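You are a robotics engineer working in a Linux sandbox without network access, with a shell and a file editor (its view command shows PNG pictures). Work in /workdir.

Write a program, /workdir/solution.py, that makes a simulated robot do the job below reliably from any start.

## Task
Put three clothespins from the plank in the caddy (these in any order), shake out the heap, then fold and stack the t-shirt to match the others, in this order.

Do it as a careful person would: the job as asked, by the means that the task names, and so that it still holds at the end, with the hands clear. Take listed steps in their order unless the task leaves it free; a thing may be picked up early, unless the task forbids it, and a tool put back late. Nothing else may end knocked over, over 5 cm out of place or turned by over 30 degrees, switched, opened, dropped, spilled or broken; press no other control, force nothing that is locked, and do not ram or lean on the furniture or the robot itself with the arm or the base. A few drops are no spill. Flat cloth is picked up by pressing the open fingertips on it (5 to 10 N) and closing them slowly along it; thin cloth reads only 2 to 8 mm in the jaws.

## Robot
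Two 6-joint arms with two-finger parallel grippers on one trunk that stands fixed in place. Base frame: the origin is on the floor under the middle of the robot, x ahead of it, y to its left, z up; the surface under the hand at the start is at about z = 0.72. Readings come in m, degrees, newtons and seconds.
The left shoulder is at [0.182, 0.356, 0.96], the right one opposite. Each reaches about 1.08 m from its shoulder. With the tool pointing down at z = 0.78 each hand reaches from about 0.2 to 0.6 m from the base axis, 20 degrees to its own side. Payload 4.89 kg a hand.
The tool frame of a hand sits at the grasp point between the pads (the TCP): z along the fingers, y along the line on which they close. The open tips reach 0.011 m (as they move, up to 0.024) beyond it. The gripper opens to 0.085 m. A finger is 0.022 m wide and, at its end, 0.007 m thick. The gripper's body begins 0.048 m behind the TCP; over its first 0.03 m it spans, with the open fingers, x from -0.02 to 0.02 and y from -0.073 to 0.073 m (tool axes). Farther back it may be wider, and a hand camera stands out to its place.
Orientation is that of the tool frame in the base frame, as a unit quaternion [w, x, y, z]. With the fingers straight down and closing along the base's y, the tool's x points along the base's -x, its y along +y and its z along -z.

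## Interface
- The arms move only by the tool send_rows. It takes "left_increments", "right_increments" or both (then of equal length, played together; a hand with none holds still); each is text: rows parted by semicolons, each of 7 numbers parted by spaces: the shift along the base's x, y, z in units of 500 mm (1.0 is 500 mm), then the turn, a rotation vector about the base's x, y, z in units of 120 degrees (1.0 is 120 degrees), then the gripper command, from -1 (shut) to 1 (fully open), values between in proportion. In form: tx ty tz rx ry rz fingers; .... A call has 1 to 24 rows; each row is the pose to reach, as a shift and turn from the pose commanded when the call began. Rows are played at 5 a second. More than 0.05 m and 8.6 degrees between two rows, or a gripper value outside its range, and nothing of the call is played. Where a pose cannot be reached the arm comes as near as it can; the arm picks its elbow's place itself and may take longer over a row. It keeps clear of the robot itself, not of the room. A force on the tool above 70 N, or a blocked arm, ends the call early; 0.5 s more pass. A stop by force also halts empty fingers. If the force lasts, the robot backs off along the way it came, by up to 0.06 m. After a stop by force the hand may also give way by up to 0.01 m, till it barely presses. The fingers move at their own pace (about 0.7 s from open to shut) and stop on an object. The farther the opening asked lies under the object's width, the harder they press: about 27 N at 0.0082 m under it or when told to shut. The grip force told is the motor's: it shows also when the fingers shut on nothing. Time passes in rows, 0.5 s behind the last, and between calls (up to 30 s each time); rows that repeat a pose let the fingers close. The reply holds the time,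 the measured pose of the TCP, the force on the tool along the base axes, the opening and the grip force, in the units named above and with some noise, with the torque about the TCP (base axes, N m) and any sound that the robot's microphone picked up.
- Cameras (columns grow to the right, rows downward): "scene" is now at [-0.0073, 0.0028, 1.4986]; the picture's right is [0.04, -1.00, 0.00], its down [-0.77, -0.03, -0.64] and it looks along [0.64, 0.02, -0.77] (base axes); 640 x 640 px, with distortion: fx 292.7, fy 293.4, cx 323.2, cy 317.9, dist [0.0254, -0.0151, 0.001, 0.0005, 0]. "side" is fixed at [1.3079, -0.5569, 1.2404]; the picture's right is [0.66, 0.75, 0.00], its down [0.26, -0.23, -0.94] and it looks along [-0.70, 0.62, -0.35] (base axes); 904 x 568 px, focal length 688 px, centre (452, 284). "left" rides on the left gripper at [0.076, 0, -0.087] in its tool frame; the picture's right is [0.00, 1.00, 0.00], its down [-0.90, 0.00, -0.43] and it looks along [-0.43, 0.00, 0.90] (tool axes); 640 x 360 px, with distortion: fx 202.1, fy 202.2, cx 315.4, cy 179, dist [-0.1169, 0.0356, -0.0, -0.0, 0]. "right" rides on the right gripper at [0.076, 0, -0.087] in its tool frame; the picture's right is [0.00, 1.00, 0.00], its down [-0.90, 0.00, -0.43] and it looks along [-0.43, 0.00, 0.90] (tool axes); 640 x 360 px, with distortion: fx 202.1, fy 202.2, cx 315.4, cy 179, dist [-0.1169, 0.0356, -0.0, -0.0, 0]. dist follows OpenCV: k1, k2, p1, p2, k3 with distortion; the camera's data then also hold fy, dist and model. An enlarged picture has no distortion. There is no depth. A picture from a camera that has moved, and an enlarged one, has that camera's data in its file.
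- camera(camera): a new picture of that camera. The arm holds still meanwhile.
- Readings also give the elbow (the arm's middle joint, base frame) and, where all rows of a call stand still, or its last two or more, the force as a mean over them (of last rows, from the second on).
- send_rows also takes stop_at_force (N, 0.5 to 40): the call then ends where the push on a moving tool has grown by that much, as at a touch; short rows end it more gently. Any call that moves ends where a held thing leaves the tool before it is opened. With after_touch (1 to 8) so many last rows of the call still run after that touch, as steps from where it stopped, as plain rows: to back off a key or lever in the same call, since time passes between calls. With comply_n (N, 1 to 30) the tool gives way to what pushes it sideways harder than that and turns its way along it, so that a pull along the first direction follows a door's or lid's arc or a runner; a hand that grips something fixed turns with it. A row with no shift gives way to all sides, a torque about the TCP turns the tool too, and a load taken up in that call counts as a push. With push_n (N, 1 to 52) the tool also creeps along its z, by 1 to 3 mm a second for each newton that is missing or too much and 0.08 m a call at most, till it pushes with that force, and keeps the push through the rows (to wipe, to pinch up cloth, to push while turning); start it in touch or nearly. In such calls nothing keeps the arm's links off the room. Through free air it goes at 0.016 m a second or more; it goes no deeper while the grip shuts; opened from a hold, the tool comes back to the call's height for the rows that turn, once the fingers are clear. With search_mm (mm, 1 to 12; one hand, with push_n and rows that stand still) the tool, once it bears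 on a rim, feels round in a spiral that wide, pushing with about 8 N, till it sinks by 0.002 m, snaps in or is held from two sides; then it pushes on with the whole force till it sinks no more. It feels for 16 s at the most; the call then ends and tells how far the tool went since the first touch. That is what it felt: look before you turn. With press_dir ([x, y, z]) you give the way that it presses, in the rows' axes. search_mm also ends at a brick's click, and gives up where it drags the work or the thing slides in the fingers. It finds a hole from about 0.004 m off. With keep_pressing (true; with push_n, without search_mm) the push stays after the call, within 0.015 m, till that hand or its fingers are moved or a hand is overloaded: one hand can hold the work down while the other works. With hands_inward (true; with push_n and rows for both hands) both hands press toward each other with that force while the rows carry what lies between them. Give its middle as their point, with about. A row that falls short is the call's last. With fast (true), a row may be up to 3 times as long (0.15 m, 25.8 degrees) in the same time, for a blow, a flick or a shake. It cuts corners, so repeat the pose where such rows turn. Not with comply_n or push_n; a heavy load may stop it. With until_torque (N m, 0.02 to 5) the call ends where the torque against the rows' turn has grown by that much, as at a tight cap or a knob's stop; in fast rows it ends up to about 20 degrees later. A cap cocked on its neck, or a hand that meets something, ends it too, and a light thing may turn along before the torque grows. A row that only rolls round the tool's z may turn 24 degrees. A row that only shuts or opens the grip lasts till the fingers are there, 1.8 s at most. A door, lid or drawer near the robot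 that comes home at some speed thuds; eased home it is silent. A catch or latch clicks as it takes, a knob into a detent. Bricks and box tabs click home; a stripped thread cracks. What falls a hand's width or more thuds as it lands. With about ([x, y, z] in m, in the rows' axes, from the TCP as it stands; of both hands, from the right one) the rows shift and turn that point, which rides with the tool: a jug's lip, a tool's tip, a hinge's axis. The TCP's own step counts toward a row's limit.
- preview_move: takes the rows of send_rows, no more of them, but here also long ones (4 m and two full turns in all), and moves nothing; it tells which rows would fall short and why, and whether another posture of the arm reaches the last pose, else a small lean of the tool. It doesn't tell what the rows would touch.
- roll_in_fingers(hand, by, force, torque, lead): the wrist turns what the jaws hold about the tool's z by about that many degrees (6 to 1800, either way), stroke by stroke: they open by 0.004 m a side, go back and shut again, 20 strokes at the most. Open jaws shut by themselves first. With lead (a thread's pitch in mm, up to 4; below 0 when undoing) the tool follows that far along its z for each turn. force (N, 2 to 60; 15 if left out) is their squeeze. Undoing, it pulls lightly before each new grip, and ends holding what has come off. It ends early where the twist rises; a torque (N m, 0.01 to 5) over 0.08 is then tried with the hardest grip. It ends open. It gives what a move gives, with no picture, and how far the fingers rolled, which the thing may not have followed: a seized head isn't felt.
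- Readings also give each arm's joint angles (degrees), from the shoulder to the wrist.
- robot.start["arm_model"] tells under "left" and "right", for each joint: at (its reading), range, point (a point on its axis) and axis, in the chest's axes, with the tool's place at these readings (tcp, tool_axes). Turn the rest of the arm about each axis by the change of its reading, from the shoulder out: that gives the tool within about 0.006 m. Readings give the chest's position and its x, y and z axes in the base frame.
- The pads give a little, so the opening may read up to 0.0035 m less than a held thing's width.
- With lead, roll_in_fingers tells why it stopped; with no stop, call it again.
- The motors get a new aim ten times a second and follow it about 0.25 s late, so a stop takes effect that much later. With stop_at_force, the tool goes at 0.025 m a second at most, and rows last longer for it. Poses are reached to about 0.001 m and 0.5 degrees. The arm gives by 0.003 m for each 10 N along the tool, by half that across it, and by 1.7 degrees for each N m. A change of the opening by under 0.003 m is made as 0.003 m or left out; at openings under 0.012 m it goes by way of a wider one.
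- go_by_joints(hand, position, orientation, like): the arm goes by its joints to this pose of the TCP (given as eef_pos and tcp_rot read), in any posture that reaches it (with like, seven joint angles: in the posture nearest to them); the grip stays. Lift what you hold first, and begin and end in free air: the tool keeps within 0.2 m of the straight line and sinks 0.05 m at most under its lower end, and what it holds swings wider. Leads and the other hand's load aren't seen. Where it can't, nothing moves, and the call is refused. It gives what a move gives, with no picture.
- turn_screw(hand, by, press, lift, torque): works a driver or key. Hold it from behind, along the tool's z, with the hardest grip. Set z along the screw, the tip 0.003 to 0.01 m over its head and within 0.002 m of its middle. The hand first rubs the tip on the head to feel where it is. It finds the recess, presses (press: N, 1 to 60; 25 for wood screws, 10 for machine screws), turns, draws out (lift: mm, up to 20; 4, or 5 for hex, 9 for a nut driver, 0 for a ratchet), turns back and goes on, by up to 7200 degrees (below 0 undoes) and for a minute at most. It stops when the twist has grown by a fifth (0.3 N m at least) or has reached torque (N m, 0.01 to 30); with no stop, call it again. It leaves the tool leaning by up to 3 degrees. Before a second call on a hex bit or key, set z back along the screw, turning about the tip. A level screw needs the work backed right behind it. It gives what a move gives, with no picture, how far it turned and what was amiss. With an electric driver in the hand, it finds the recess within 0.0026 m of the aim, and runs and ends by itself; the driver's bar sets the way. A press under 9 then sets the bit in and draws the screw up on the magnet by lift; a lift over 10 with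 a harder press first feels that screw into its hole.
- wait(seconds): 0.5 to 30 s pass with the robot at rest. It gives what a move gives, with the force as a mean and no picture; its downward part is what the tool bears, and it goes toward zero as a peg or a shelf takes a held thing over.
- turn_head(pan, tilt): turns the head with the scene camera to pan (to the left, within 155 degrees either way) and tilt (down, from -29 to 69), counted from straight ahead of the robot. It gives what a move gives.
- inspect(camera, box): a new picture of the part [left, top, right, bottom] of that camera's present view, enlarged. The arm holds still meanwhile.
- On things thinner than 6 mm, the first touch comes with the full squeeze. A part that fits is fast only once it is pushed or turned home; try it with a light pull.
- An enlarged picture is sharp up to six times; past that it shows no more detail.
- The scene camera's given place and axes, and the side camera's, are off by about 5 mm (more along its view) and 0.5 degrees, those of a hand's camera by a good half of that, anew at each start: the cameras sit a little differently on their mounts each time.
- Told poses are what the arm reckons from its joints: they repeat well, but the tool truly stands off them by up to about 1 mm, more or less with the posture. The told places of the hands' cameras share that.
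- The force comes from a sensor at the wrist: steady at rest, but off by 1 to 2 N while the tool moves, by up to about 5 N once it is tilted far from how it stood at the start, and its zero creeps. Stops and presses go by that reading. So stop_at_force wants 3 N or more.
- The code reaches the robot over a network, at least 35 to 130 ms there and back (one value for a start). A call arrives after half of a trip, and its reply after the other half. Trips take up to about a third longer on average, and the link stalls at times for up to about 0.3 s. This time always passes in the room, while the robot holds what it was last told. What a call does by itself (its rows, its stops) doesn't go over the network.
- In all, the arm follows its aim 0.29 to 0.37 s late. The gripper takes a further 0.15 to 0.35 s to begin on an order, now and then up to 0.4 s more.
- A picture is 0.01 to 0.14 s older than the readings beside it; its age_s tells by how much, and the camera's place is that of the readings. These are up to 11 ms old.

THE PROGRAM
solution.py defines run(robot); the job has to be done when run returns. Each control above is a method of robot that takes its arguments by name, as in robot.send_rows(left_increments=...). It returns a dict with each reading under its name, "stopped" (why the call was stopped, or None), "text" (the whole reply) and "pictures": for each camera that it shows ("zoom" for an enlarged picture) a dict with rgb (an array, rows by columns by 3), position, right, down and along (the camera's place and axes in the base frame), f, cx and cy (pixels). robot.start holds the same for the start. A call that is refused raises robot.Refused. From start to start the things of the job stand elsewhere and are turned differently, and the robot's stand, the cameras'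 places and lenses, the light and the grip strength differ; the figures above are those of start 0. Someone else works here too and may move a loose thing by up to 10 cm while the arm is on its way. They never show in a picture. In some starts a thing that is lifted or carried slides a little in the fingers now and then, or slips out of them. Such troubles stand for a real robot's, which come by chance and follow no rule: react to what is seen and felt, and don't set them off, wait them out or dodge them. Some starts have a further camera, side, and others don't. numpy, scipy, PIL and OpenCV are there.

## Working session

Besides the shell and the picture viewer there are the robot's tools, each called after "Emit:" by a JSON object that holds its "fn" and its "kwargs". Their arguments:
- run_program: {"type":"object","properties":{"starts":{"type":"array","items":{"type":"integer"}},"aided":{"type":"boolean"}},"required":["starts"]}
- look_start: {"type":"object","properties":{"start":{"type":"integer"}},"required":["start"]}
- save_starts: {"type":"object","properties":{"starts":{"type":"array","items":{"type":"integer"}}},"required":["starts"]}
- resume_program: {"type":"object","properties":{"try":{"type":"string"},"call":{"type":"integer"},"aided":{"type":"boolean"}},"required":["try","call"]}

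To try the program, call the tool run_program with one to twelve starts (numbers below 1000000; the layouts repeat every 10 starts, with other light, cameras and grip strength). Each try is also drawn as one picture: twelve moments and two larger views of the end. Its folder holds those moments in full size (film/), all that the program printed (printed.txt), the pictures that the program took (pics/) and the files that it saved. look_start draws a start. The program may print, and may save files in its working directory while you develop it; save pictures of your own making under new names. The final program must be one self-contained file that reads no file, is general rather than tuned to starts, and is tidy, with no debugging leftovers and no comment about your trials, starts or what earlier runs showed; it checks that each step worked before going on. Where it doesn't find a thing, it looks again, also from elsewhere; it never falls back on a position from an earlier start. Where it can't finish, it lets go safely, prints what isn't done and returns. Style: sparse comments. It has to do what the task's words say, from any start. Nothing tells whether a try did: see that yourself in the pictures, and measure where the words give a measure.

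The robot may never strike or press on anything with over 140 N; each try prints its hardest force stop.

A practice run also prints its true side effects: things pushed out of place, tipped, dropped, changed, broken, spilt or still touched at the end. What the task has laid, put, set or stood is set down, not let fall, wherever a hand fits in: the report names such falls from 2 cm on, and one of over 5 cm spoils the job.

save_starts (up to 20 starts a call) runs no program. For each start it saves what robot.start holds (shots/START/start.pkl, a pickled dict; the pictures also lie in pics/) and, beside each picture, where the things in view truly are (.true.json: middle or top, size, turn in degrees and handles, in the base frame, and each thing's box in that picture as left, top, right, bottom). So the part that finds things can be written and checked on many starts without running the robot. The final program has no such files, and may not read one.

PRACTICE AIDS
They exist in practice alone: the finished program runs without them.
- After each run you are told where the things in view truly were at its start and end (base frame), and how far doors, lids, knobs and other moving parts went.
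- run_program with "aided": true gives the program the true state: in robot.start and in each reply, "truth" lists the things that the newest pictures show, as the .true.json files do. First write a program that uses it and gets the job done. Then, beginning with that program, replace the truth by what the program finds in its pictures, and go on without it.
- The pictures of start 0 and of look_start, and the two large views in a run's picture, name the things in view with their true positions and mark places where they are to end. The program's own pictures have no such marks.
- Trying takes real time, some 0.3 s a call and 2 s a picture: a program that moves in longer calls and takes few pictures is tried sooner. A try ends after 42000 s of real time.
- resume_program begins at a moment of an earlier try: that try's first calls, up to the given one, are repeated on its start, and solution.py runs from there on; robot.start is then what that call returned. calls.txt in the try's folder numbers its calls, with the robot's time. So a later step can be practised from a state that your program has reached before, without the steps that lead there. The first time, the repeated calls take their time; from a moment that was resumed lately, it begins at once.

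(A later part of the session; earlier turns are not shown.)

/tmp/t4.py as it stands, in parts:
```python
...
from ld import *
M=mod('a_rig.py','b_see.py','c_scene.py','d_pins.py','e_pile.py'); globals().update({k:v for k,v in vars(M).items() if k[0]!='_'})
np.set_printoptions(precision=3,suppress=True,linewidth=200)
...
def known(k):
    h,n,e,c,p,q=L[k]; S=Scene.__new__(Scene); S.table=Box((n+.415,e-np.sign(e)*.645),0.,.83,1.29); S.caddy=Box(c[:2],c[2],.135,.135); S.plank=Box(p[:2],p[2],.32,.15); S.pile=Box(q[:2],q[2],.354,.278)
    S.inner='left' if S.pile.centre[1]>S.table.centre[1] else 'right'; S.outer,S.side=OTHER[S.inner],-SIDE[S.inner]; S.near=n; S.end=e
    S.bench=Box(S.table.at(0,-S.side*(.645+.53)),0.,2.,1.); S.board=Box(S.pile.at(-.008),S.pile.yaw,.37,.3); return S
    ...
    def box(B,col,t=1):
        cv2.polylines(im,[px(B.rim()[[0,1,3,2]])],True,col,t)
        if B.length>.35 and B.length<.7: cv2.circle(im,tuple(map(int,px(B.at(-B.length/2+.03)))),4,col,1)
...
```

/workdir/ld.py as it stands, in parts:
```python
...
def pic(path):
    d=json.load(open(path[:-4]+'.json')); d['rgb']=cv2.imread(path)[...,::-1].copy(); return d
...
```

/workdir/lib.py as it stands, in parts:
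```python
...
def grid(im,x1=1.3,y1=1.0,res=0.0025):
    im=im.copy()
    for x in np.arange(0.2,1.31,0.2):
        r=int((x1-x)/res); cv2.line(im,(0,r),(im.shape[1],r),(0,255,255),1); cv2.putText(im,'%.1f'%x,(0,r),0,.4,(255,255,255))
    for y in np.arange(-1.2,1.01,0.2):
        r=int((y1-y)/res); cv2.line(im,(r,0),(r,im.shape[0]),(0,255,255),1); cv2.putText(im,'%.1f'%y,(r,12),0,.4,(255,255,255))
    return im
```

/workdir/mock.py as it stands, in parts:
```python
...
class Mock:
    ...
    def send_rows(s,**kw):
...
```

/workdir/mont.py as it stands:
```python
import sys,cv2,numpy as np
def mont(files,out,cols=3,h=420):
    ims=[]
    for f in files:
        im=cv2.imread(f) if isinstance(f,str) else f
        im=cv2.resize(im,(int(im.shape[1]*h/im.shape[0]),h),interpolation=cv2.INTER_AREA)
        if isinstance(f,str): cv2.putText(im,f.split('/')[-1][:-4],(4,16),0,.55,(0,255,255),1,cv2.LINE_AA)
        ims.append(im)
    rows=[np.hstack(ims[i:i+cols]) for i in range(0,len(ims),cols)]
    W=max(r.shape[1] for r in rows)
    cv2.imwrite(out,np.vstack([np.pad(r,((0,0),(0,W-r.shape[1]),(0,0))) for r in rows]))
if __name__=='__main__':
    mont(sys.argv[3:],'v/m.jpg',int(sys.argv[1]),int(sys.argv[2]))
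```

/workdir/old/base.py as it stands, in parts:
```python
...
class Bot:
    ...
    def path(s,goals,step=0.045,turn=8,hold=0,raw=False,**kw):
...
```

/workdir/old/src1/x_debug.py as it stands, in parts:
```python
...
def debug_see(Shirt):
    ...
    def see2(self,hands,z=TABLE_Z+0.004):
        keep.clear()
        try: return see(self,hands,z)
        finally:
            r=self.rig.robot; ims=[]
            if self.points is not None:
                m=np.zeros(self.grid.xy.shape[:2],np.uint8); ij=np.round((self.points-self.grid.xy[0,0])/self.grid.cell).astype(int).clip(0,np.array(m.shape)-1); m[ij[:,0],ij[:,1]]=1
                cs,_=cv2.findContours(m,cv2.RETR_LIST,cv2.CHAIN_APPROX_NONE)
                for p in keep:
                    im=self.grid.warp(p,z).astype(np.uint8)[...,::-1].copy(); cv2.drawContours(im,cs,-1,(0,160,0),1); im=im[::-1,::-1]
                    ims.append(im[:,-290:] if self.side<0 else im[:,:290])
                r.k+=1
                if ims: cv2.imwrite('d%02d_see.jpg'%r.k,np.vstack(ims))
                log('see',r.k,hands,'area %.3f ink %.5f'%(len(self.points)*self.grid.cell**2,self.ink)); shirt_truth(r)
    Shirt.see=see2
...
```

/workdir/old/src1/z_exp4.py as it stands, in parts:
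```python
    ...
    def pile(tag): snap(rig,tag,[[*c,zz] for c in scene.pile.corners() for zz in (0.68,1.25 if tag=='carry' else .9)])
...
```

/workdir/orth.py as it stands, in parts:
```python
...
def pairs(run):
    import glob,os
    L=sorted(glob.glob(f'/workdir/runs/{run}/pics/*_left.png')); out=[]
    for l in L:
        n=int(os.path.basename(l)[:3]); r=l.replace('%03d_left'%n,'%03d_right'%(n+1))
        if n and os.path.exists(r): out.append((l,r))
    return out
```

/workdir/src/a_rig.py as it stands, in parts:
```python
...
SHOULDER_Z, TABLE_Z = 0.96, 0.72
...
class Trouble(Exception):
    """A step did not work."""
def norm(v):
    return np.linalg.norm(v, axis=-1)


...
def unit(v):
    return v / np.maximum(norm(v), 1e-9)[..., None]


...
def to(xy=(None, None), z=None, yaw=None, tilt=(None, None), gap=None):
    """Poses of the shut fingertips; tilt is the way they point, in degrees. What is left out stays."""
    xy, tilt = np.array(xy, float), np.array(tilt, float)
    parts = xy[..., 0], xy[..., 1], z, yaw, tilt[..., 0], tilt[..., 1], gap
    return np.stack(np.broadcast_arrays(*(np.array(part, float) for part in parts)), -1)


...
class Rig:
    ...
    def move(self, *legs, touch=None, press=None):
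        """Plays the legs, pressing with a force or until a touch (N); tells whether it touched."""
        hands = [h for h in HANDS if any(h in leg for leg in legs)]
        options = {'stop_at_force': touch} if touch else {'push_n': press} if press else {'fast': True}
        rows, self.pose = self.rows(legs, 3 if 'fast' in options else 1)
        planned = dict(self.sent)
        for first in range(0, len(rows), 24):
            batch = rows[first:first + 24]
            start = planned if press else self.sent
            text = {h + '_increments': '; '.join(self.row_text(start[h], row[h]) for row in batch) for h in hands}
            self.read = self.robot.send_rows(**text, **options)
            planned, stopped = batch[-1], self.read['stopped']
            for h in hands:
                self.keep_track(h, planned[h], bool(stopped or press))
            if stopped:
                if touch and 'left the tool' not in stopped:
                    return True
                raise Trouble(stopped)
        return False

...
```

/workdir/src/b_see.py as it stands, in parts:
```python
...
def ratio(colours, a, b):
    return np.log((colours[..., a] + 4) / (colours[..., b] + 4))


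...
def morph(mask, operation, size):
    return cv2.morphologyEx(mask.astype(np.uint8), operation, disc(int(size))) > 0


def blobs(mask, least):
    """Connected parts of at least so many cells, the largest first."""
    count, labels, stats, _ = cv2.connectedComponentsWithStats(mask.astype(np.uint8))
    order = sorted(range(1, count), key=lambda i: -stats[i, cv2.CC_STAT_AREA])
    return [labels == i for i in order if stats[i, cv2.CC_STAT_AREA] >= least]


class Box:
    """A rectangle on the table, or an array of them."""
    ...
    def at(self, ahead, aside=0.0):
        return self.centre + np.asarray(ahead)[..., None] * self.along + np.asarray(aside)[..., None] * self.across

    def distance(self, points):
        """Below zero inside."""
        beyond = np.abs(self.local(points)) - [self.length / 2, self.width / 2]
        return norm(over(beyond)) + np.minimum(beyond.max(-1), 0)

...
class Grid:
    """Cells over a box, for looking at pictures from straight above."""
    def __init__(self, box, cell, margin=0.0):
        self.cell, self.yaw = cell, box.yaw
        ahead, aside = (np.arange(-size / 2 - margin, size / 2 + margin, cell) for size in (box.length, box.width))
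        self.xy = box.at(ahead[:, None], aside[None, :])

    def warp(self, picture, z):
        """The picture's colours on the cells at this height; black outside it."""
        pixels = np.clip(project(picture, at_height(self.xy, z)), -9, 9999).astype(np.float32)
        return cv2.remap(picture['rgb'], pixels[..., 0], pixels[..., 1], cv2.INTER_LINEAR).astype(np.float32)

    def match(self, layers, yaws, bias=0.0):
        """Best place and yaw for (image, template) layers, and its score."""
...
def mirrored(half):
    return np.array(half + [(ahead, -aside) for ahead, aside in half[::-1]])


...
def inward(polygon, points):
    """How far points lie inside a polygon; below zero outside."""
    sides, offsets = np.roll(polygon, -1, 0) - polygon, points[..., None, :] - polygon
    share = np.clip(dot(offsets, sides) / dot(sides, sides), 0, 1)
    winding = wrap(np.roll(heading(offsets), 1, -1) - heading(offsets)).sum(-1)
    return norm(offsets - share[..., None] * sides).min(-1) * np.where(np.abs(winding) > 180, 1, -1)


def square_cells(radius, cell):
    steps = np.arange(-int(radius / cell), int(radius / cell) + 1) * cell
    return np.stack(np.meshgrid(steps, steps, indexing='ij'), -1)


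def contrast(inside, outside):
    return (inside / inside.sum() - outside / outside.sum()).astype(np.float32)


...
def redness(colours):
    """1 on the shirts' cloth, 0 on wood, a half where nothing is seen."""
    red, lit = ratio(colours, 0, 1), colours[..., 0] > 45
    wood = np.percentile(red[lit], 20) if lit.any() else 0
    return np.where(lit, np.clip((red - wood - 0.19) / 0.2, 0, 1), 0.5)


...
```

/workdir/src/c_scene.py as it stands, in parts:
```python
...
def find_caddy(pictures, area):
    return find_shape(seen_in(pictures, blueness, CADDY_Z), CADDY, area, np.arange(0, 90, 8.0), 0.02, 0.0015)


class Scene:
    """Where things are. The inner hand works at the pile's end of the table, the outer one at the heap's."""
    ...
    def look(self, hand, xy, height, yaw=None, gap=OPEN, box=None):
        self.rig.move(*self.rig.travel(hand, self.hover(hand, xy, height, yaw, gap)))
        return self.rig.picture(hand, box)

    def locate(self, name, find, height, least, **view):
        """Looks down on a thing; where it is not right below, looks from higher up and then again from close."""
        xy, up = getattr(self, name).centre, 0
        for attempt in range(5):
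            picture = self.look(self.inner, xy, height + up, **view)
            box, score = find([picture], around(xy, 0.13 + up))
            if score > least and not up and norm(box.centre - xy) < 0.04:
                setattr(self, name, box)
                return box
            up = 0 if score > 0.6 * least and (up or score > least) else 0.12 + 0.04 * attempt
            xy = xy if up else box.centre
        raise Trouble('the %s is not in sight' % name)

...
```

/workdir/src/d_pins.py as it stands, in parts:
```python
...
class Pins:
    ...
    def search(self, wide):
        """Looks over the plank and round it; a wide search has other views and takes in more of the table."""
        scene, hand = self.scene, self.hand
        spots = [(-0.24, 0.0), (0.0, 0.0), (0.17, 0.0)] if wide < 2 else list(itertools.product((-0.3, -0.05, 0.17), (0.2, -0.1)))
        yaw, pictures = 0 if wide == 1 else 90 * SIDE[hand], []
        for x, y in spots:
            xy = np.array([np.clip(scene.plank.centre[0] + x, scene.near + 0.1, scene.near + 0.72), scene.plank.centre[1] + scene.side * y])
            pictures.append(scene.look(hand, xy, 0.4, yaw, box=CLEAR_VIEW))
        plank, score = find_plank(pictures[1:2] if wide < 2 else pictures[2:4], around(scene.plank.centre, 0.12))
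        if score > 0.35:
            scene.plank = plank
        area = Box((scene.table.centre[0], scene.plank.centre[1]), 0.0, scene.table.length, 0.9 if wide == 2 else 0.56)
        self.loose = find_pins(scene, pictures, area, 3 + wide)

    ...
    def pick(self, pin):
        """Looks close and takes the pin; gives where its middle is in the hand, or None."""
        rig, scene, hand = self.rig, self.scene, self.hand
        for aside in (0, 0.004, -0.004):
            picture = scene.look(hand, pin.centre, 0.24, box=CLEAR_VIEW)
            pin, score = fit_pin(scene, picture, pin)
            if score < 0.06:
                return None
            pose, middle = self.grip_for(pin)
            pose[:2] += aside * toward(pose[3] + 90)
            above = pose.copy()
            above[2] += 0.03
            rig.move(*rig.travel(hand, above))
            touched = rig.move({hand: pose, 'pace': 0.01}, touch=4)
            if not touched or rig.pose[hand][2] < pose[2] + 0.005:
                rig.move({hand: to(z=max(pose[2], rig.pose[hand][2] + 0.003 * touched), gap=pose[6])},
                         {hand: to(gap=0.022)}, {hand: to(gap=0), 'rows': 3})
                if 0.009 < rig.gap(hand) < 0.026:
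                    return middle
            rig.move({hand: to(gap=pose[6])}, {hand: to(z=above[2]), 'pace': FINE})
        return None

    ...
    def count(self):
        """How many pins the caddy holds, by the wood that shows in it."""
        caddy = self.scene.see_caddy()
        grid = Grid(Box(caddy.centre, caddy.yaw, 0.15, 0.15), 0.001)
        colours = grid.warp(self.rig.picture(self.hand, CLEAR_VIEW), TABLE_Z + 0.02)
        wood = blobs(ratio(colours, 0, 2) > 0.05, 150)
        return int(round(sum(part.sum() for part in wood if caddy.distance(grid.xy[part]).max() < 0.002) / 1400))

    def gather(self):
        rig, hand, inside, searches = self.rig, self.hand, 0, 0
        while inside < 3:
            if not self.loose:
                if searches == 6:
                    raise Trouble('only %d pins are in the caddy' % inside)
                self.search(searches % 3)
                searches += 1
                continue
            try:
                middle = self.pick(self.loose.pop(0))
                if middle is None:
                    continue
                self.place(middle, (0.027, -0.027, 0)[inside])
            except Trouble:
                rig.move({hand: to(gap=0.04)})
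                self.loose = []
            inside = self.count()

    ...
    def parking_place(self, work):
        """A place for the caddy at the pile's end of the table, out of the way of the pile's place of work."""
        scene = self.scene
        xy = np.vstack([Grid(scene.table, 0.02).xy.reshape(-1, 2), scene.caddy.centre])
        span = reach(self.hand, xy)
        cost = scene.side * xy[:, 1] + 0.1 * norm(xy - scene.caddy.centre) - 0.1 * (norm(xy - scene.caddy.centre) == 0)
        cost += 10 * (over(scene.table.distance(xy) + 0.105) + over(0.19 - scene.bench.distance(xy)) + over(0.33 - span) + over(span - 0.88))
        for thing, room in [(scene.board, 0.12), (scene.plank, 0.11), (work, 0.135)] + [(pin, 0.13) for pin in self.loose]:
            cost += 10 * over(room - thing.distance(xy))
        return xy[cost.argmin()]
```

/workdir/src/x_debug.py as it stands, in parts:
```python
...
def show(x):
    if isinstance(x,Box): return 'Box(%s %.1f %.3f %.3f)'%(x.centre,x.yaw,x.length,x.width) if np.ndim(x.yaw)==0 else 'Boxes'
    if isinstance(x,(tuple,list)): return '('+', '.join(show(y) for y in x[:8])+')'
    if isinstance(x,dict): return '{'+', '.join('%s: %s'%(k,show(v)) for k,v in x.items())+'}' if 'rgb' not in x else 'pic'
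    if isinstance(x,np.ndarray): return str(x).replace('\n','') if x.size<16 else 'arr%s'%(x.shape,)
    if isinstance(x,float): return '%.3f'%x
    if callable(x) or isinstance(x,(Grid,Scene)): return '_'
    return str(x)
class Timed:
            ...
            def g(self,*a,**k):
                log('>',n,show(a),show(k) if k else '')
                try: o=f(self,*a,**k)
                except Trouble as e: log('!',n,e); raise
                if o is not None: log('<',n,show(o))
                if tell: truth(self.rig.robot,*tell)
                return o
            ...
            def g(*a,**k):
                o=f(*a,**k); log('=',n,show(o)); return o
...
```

View /workdir/v/m.jpg

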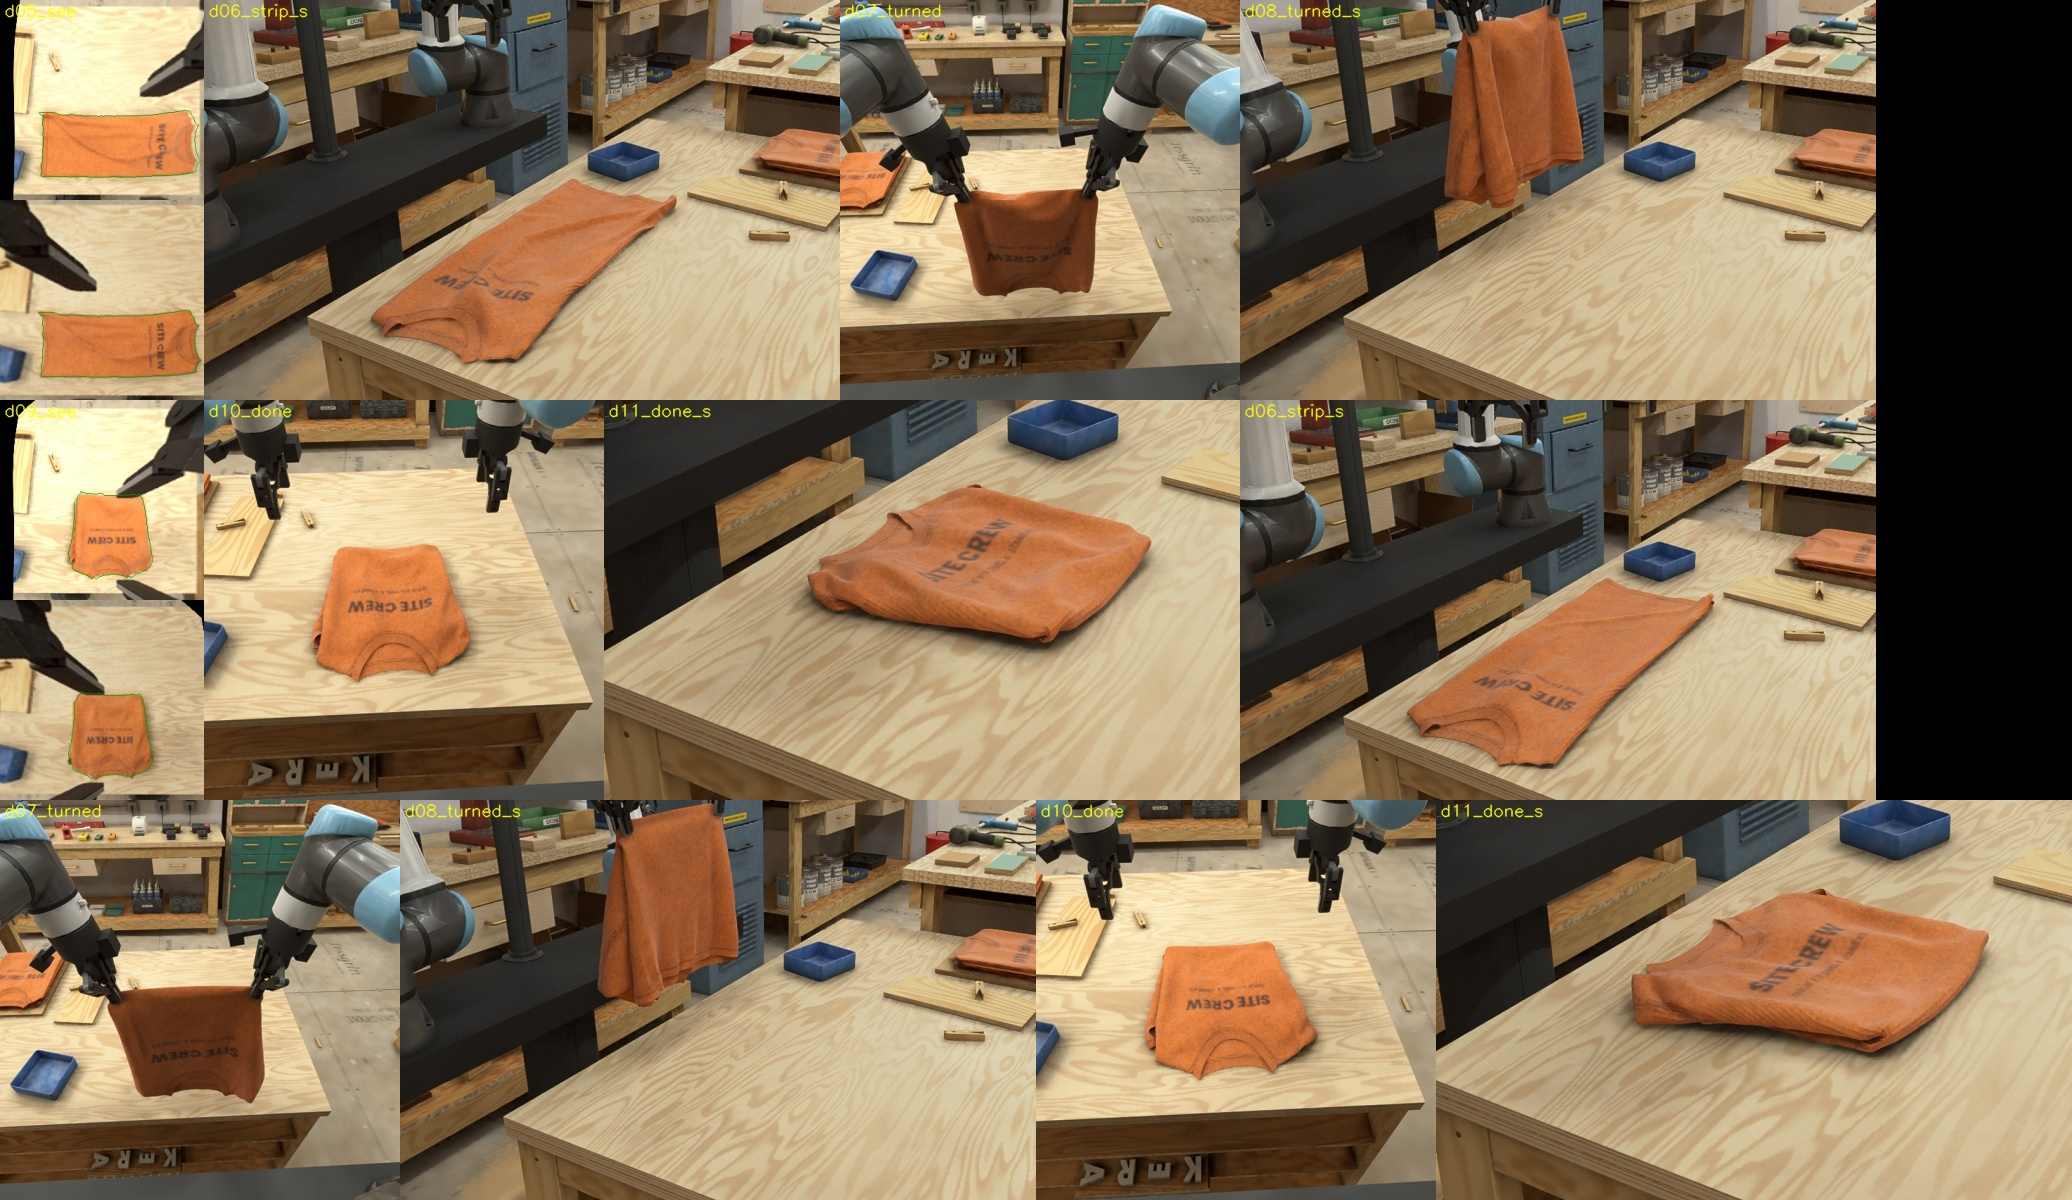

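```bash
cd /workdir && ls runs/00[789]_start* runs/012* | grep -v "txt\|film\|pics\|solution" | tr '\n' ' '; python mont.py 5 300 runs/006_start*/d09*.jpg runs/007_start*/d0[2-7]*.jpg
```

```text
runs/007_start1: t0.jpg  runs/007_start9: t0.jpg t1.jpg  runs/008_start8: d01_see.jpg d02_rough.jpg d03_hang.jpg d04_hang_s.jpg d05_turn.jpg d06_turn_s.jpg d07_laid.jpg d08_laid_s.jpg d09_see.jpg d10_strip.jpg d11_strip_s.jpg d12_half.jpg d13_half_s.jpg d14_turned.jpg d15_turned_s.jpg d16_see.jpg d17_done.jpg d18_done_s.jpg  runs/009_start1: t1.jpg t2.jpg  runs/009_start9: t1.jpg t2.jpg t3.jpg t4.jpg  runs/012_start1: t1.jpg  runs/012_start9: t1.jpg [ WARN:0@0.035] global loadsave.cpp:275 findDecoder imread_('runs/007_start*/d0[2-7]*.jpg'): can't open/read file: check file path/integrity
Traceback (most recent call last):
  File "/workdir/mont.py", line 13, in <module>
    mont(sys.argv[3:],'v/m.jpg',int(sys.argv[1]),int(sys.argv[2]))
    ~~~~^^^^^^^^^^^^^^^^^^^^^^^^^^^^^^^^^^^^^^^^^^^^^^^^^^^^^^^^^^
  File "/workdir/mont.py", line 6, in mont
    im=cv2.resize(im,(int(im.shape[1]*h/im.shape[0]),h),interpolation=cv2.INTER_AREA)
                          ^^^^^^^^
AttributeError: 'NoneType' object has no attribute 'shape'
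```

View /workdir/v/m.jpg

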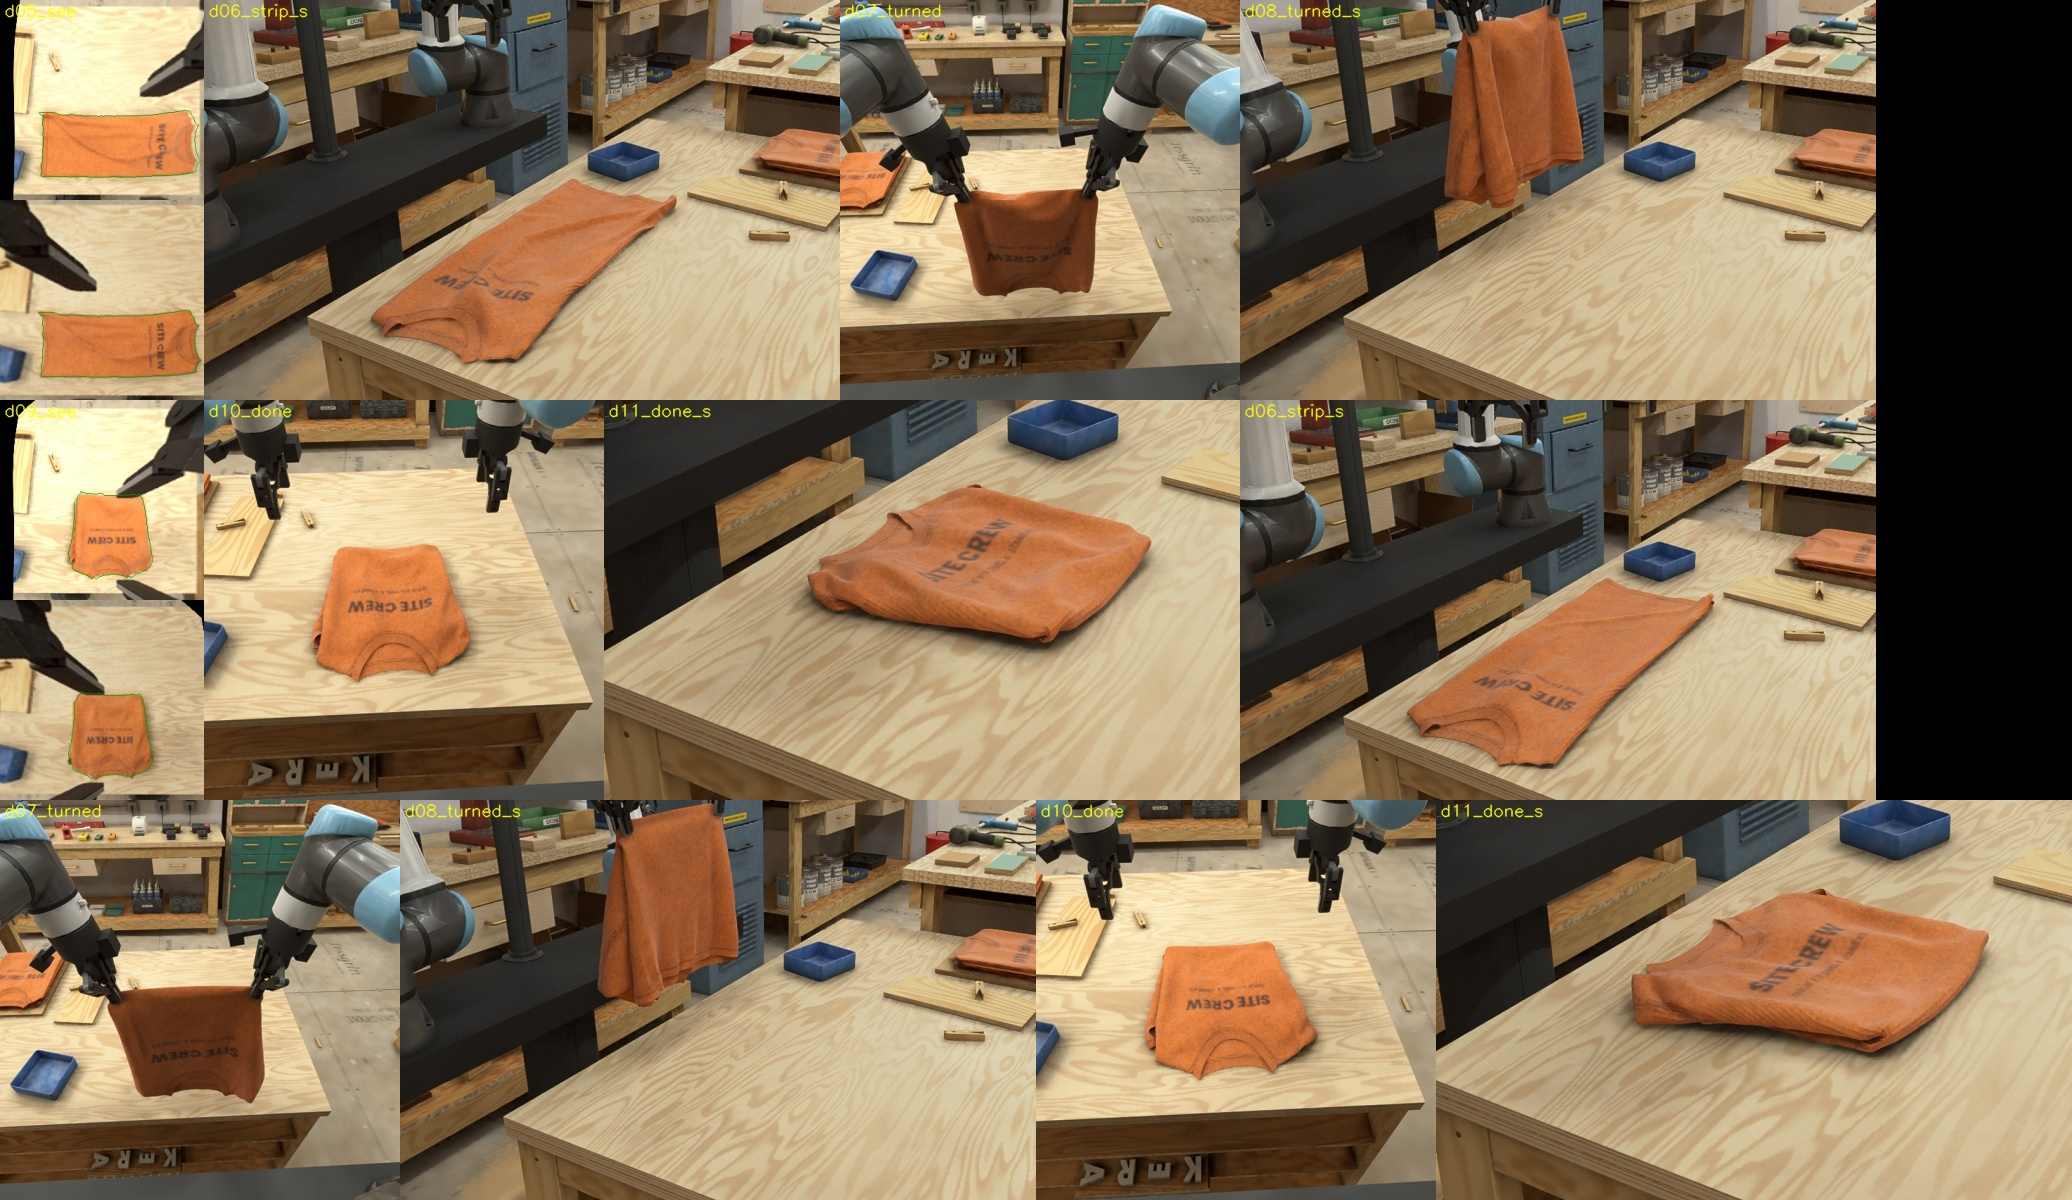

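```bash
cd /workdir && python mont.py 5 230 runs/006_start*/d09*.jpg runs/008_start8/d1[2-8]*.jpg; tail -30 runs/015_start0/printed.txt; ls runs/015_start0; head -5 runs/015_start0/calls.txt
```

```text
Trouble('the caddy is not in sight')
time 40.8 calls 30
calls.txt
film
film.png
log.txt
pics
printed.txt
solution.py
1 1.8 s send_rows
2 1.9 s camera
3 2.0 s camera
4 2.2 s camera
5 4.5 s send_rows
```

View /workdir/v/m.jpg

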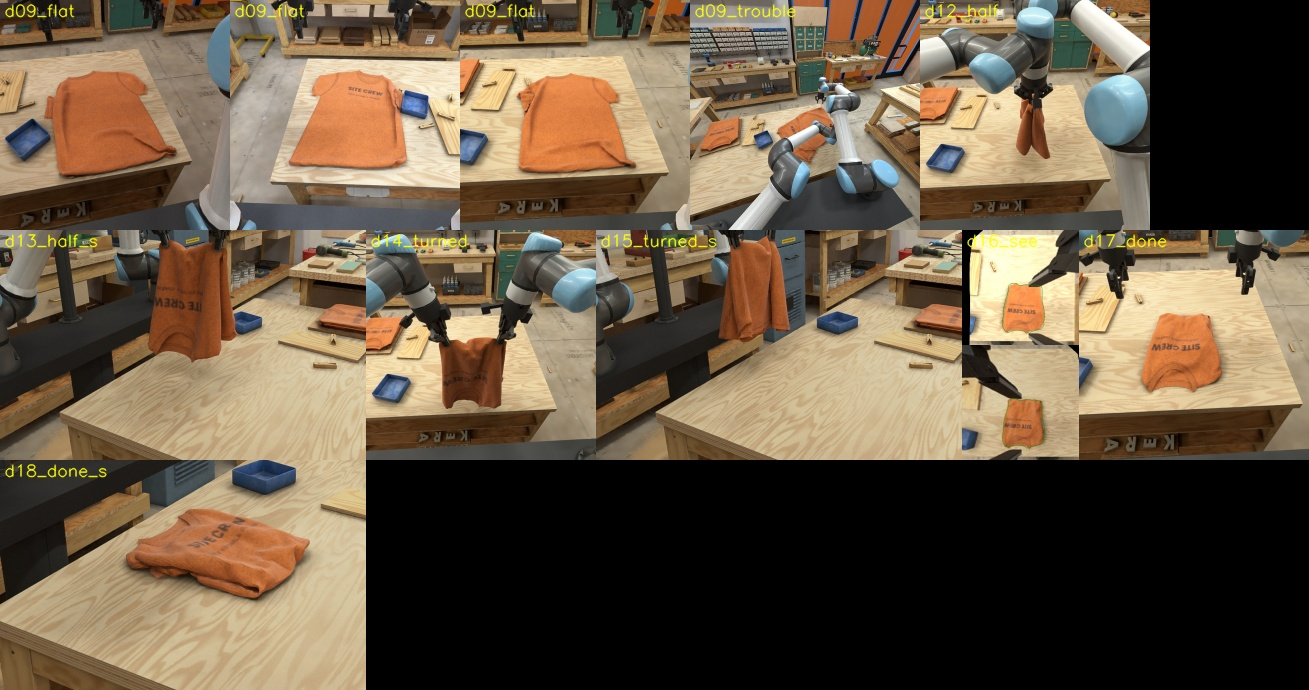

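```bash
cd /workdir && mkdir -p old/src2 && cp src/*.py old/src2/ && python - <<'E'
import re
def sub(f,a,b,n=1):
    s=open('src/'+f).read(); assert s.count(a)>=1,(f,a); open('src/'+f,'w').write(s.replace(a,b))
sub('a_rig.py',"""            self.read = self.robot.send_rows(**text, **options)
""","""            try:
                self.read = self.robot.send_rows(**text, **options)
            except self.robot.Refused as refusal:
                self.pose = {h: pose.copy() for h, pose in self.sent.items()}
                raise Trouble(str(refusal))
""")
sub('a_rig.py',"""            if stopped:
                if touch""","""            if stopped:
                if touch""")
sub('c_scene.py',"for attempt in range(5):\n            picture = self.look(self.inner","for attempt in range(7):\n            picture = self.look(self.inner")
sub('c_scene.py',"norm(box.centre - xy) < 0.04","norm(box.centre - xy) < 0.05")
sub('c_scene.py',"0.12 + 0.04 * attempt","0.12 + 0.03 * attempt")
sub('d_pins.py',"if score < 0.06:","if score < 0.095:")
sub('d_pins.py',"area, 3 + wide)","area, 5 + wide)")
sub('d_pins.py',"""            except Trouble:
                pass
            rig.move({hand: to(gap=0.03)""","""            except Trouble:
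                pass
            scene.caddy = Box(rig.pose[hand][:2] - offset, caddy.yaw, caddy.length, caddy.width)
            rig.move({hand: to(gap=0.03)""")
sub('d_pins.py',"""cost = scene.side * xy[:, 1] + 0.1 * norm(xy - scene.caddy.centre) - 0.1 * (norm(xy - scene.caddy.centre) == 0)""",
"""way = norm(xy - scene.caddy.centre)
        cost = scene.side * xy[:, 1] + 0.1 * way + 0.15 * (way > 0)""")
E
cat >> src/b_see.py <<'E'
FOLD, CREASE, PRINT_LENGTH = 0.197, 0.143, 0.205
SHIRT = mirrored([(-0.153, 0.02), (-0.171, 0.073), (-0.113, 0.19), (-0.033, 0.352), (0.103, 0.292), (0.096, 0.24), (0.468, 0.24)])
HALF = np.minimum(SHIRT, [FOLD, 1])


def ink_of(colours, mask, cell):
    """How much darker than around it the cloth is where it is also less red, as lettering is and shadows are not."""
    cloth = morph(morph(mask, cv2.MORPH_CLOSE, 0.035 / cell), cv2.MORPH_ERODE, 0.015 / cell)
    usual = cv2.medianBlur(colours.astype(np.uint8), int(0.09 / cell) | 1).astype(np.float32)
    dark = 1 - colours[..., 0] / (usual[..., 0] + 1)
    return np.clip(dark / 0.3, 0, 1) * (cloth & (dark > 0.1) & (ratio(colours, 0, 1) < ratio(usual, 0, 1) - 0.02))


def find_print(grid, ink):
    """The frame of the line of lettering on the chest, either way up; None if it does not show."""
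    cells = np.abs(square_cells(0.12, grid.cell))
    line = (cells[..., 0] < 0.014) & (cells[..., 1] < PRINT_LENGTH / 2)
    beside = (cells[..., 0] < 0.042) & (cells[..., 1] < PRINT_LENGTH / 2) & ~line
    frame, score = grid.match([(ink, contrast(line, beside))], np.arange(0, 180, 4))
    if score < 0.35:
        return None
    for _ in range(2):
        inside = (Box(frame.centre, frame.yaw, 0.036, PRINT_LENGTH + 0.03).distance(grid.xy) < 0) & (ink > 0)
        ahead, aside = frame.local(grid.xy[inside]).T
        slope, offset = np.polyfit(aside, ahead, 1, w=np.sqrt(ink[inside]))
        middle = np.percentile(aside, [2, 98]).mean()
        frame = Box(frame.at(offset + slope * middle, middle), frame.yaw - np.degrees(slope))
    return frame


class Cloth:
    """The loose shirt as pictures show it. Its frame lies on the lettering and points to the hem."""

    def __init__(self, grid, pictures, z, free=True):
        self.grid, mask, ink = grid, False, 0
        for picture in pictures:
            colours = cv2.GaussianBlur(grid.warp(picture, z), (0, 0), 0.0024 / grid.cell)
            seen = morph(redness(colours) > 0.5, cv2.MORPH_OPEN, 3) & free
            mask, ink = mask | seen, np.maximum(ink, ink_of(colours, seen, grid.cell))
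        parts = blobs(mask, 0.004 / grid.cell ** 2)
        if not parts:
            raise Trouble('the shirt is not in sight')
        self.mask = morph(parts[0], cv2.MORPH_CLOSE, 0.03 / grid.cell)
        self.points, self.chest = grid.xy[self.mask], find_print(grid, ink * self.mask)

    def overlap(self, frame, shape):
        inside, mask = inward(shape, frame.local(self.grid.xy[::3, ::3])) > 0, self.mask[::3, ::3]
        return (inside & mask).sum() / (inside | mask).sum()

    def pose(self):
        """The shirt's frame, which outline it has, and how well that fits."""
        if self.chest:
            fits = [(Box(self.chest.centre, self.chest.yaw + turn), shape) for turn in (0, 180) for shape in (SHIRT, HALF)]
        else:
            coarse = Grid(self.grid.box, 4 * self.grid.cell, self.grid.margin)
            image = cv2.resize(self.mask.astype(np.float32), coarse.xy.shape[1::-1], interpolation=cv2.INTER_AREA)
            inside = inward(SHIRT, square_cells(0.53, coarse.cell)) > 0
            fits = [(coarse.match([(image - 0.3, inside.astype(np.float32))], np.arange(0, 360, 4))[0], SHIRT)]
        return max(((frame, shape, self.overlap(frame, shape)) for frame, shape in fits), key=lambda fit: fit[2])

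    def ends(self, frame, axis, at, band=0.012):
        """Where the cloth begins and ends along one axis of a frame, at a place on the other."""
        local = frame.local(self.points)
        line = local[np.abs(local[:, 1 - axis] - at) < band, axis]
        return np.array([line.min(), line.max()]) if len(line) else np.zeros(2)

    def inset(self, xy, depth=0.018):
        """The nearest point that lies so deep within the cloth."""
        points = self.grid.xy[morph(self.mask, cv2.MORPH_ERODE, 2 * depth / self.grid.cell)]
        return points[norm(points - xy).argmin()] if len(points) else xy

    def tip(self, scores):
        """The point with the highest score, and the way from it into the cloth."""
        tip = self.points[np.argsort(scores)[-6:]].mean(0)
        return tip, unit(self.points[norm(self.points - tip) < 0.07].mean(0) - tip)


E
python - <<'E'
s=open('/workdir/src/b_see.py').read()
s=s.replace("        self.cell, self.yaw = cell, box.yaw\n","        self.box, self.cell, self.margin, self.yaw = box, cell, margin, box.yaw\n")
s=s.replace("np.arange(0, 90, 8.0), 0.02, 0.0015)\n\n\nFOLD","np.arange(0, 90, 8.0), 0.02, 0.0015)\n\n\nFOLD")
open('/workdir/src/b_see.py','w').write(s)
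E
cat > /tmp/t6.py <<'E'
import sys; sys.path.insert(0,'/workdir')
from t4 import *
import glob
ims=[]
def test(k,run,files,z=TABLE_Z+.006):
    S=known(k); g=Grid(S.table,.003,.01); P=[pic(f) for f in files]; t0=time.time()
    try: C=Cloth(g,P,z,S.pile.distance(g.xy)>.04)
    except Trouble as e: print(run,files[0][-14:],e); return
    f,sh,fit=C.pose()
    print(run,files[0][-14:],'area %.3f'%(len(C.points)*9e-6),'chest',bool(C.chest),f.centre,'%.1f'%f.yaw,'SHIRT' if sh is SHIRT else 'HALF','%.2f'%fit,C.ends(f,1,FOLD),C.ends(f,0,.075),C.ends(f,0,-.075),'%.1fs'%(time.time()-t0))
    im=np.max([g.warp(p,z) for p in P],0)[...,::-1].astype(np.uint8).copy()
    px=lambda p:np.round((S.table.local(p)+[.425,.655])/.003).astype(np.int32)[:,::-1].copy()
    cv2.polylines(im,[px(f.at(*sh.T))],True,(255,0,0),1); cv2.drawContours(im,cv2.findContours(C.mask.astype(np.uint8),0,1)[0],-1,(0,255,0),1)
    im=im[::-1,::-1].copy(); cv2.putText(im,'%s %.2f %s'%(run,fit,bool(C.chest)),(4,16),0,.55,(0,0,255),1); ims.append(im)
for run,k in [('014_start8',8),('011_start8',8),('008_start8',8)]+[('006_start%d'%k,k) for k in (0,3,7,8,9)]:
    L_=sorted(glob.glob('/workdir/runs/%s/pics/*_left.png'%run)); n=0
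    for f in L_:
        i=int(f.split('/')[-1][:3]); r=f.replace('%03d_left'%i,'%03d_right'%(i+1))
        if os.path.exists(r) and i>0 and n<(3 if run[:3]=='006' else 1): test(k,run,[f,r]); n+=1
mont(ims,'v/m.jpg',4,230)
E
python /tmp/t6.py
```

```text
014_start8 s/037_left.png area 0.310 chest True [ 0.663 -0.184] 90.6 SHIRT 0.92 [-0.248  0.226] [-0.17   0.466] [-0.165  0.468] 0.5s
011_start8 s/037_left.png area 0.306 chest True [ 0.663 -0.184] 89.6 SHIRT 0.93 [-0.245  0.229] [-0.172  0.458] [-0.165  0.462] 0.5s
008_start8 s/036_left.png area 0.308 chest True [ 0.663 -0.184] 90.4 SHIRT 0.93 [-0.248  0.227] [-0.171  0.463] [-0.169  0.464] 0.5s
006_start0 s/037_left.png area 0.231 chest False [ 0.78 -0.34] 124.0 SHIRT 0.86 [-0.243  0.205] [-0.03   0.467] [-0.13   0.456] 0.5s
006_start0 s/048_left.png area 0.281 chest False [ 0.768 -0.052] 188.0 SHIRT 0.88 [-0.239  0.224] [-0.161  0.454] [-0.155  0.438] 0.5s
006_start0 s/058_left.png area 0.300 chest False [ 0.768 -0.016] 192.0 SHIRT 0.91 [-0.234  0.238] [-0.173  0.468] [-0.169  0.443] 0.6s
006_start3 s/034_left.png area 0.247 chest True [0.78  0.213] 228.4 SHIRT 0.83 [-0.249  0.229] [-0.166  0.457] [-0.084  0.472] 0.5s
006_start3 s/045_left.png area 0.292 chest True [ 0.762 -0.1  ] 166.6 SHIRT 0.87 [-0.239  0.227] [-0.174  0.448] [-0.178  0.477] 0.5s
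006_start3 s/055_left.png area 0.194 chest False [ 0.773 -0.006] 180.0 SHIRT 0.60 [-0.108  0.21 ] [-0.18   0.462] [0.012 0.456] 0.5s
006_start7 s/038_left.png area 0.247 chest False [ 0.73  -0.528] 124.0 SHIRT 0.82 [-0.24   0.215] [-0.116  0.454] [-0.134  0.447] 0.5s
006_start8 s/038_left.png area 0.261 chest False [ 0.804 -0.16 ] 132.0 SHIRT 0.82 [-0.227  0.221] [-0.142  0.458] [-0.149  0.441] 0.5s
006_start8 s/048_left.png area 0.279 chest False [ 0.792 -0.016] 180.0 SHIRT 0.86 [-0.237  0.219] [-0.144  0.456] [-0.138  0.459] 0.5s
006_start8 s/058_left.png area 0.277 chest False [0.768 0.008] 184.0 SHIRT 0.86 [-0.236  0.224] [-0.158  0.448] [-0.158  0.441] 0.5s
006_start9 s/036_left.png area 0.259 chest True [ 0.632 -0.077] 280.9 SHIRT 0.84 [-0.231  0.234] [-0.16   0.457] [-0.159  0.428] 0.5s
006_start9 s/042_left.png area 0.033 chest False [ 1.038 -0.51 ] 240.0 SHIRT 0.53 [0. 0.] [0. 0.] [-0.036  0.05 ] 0.5s
```

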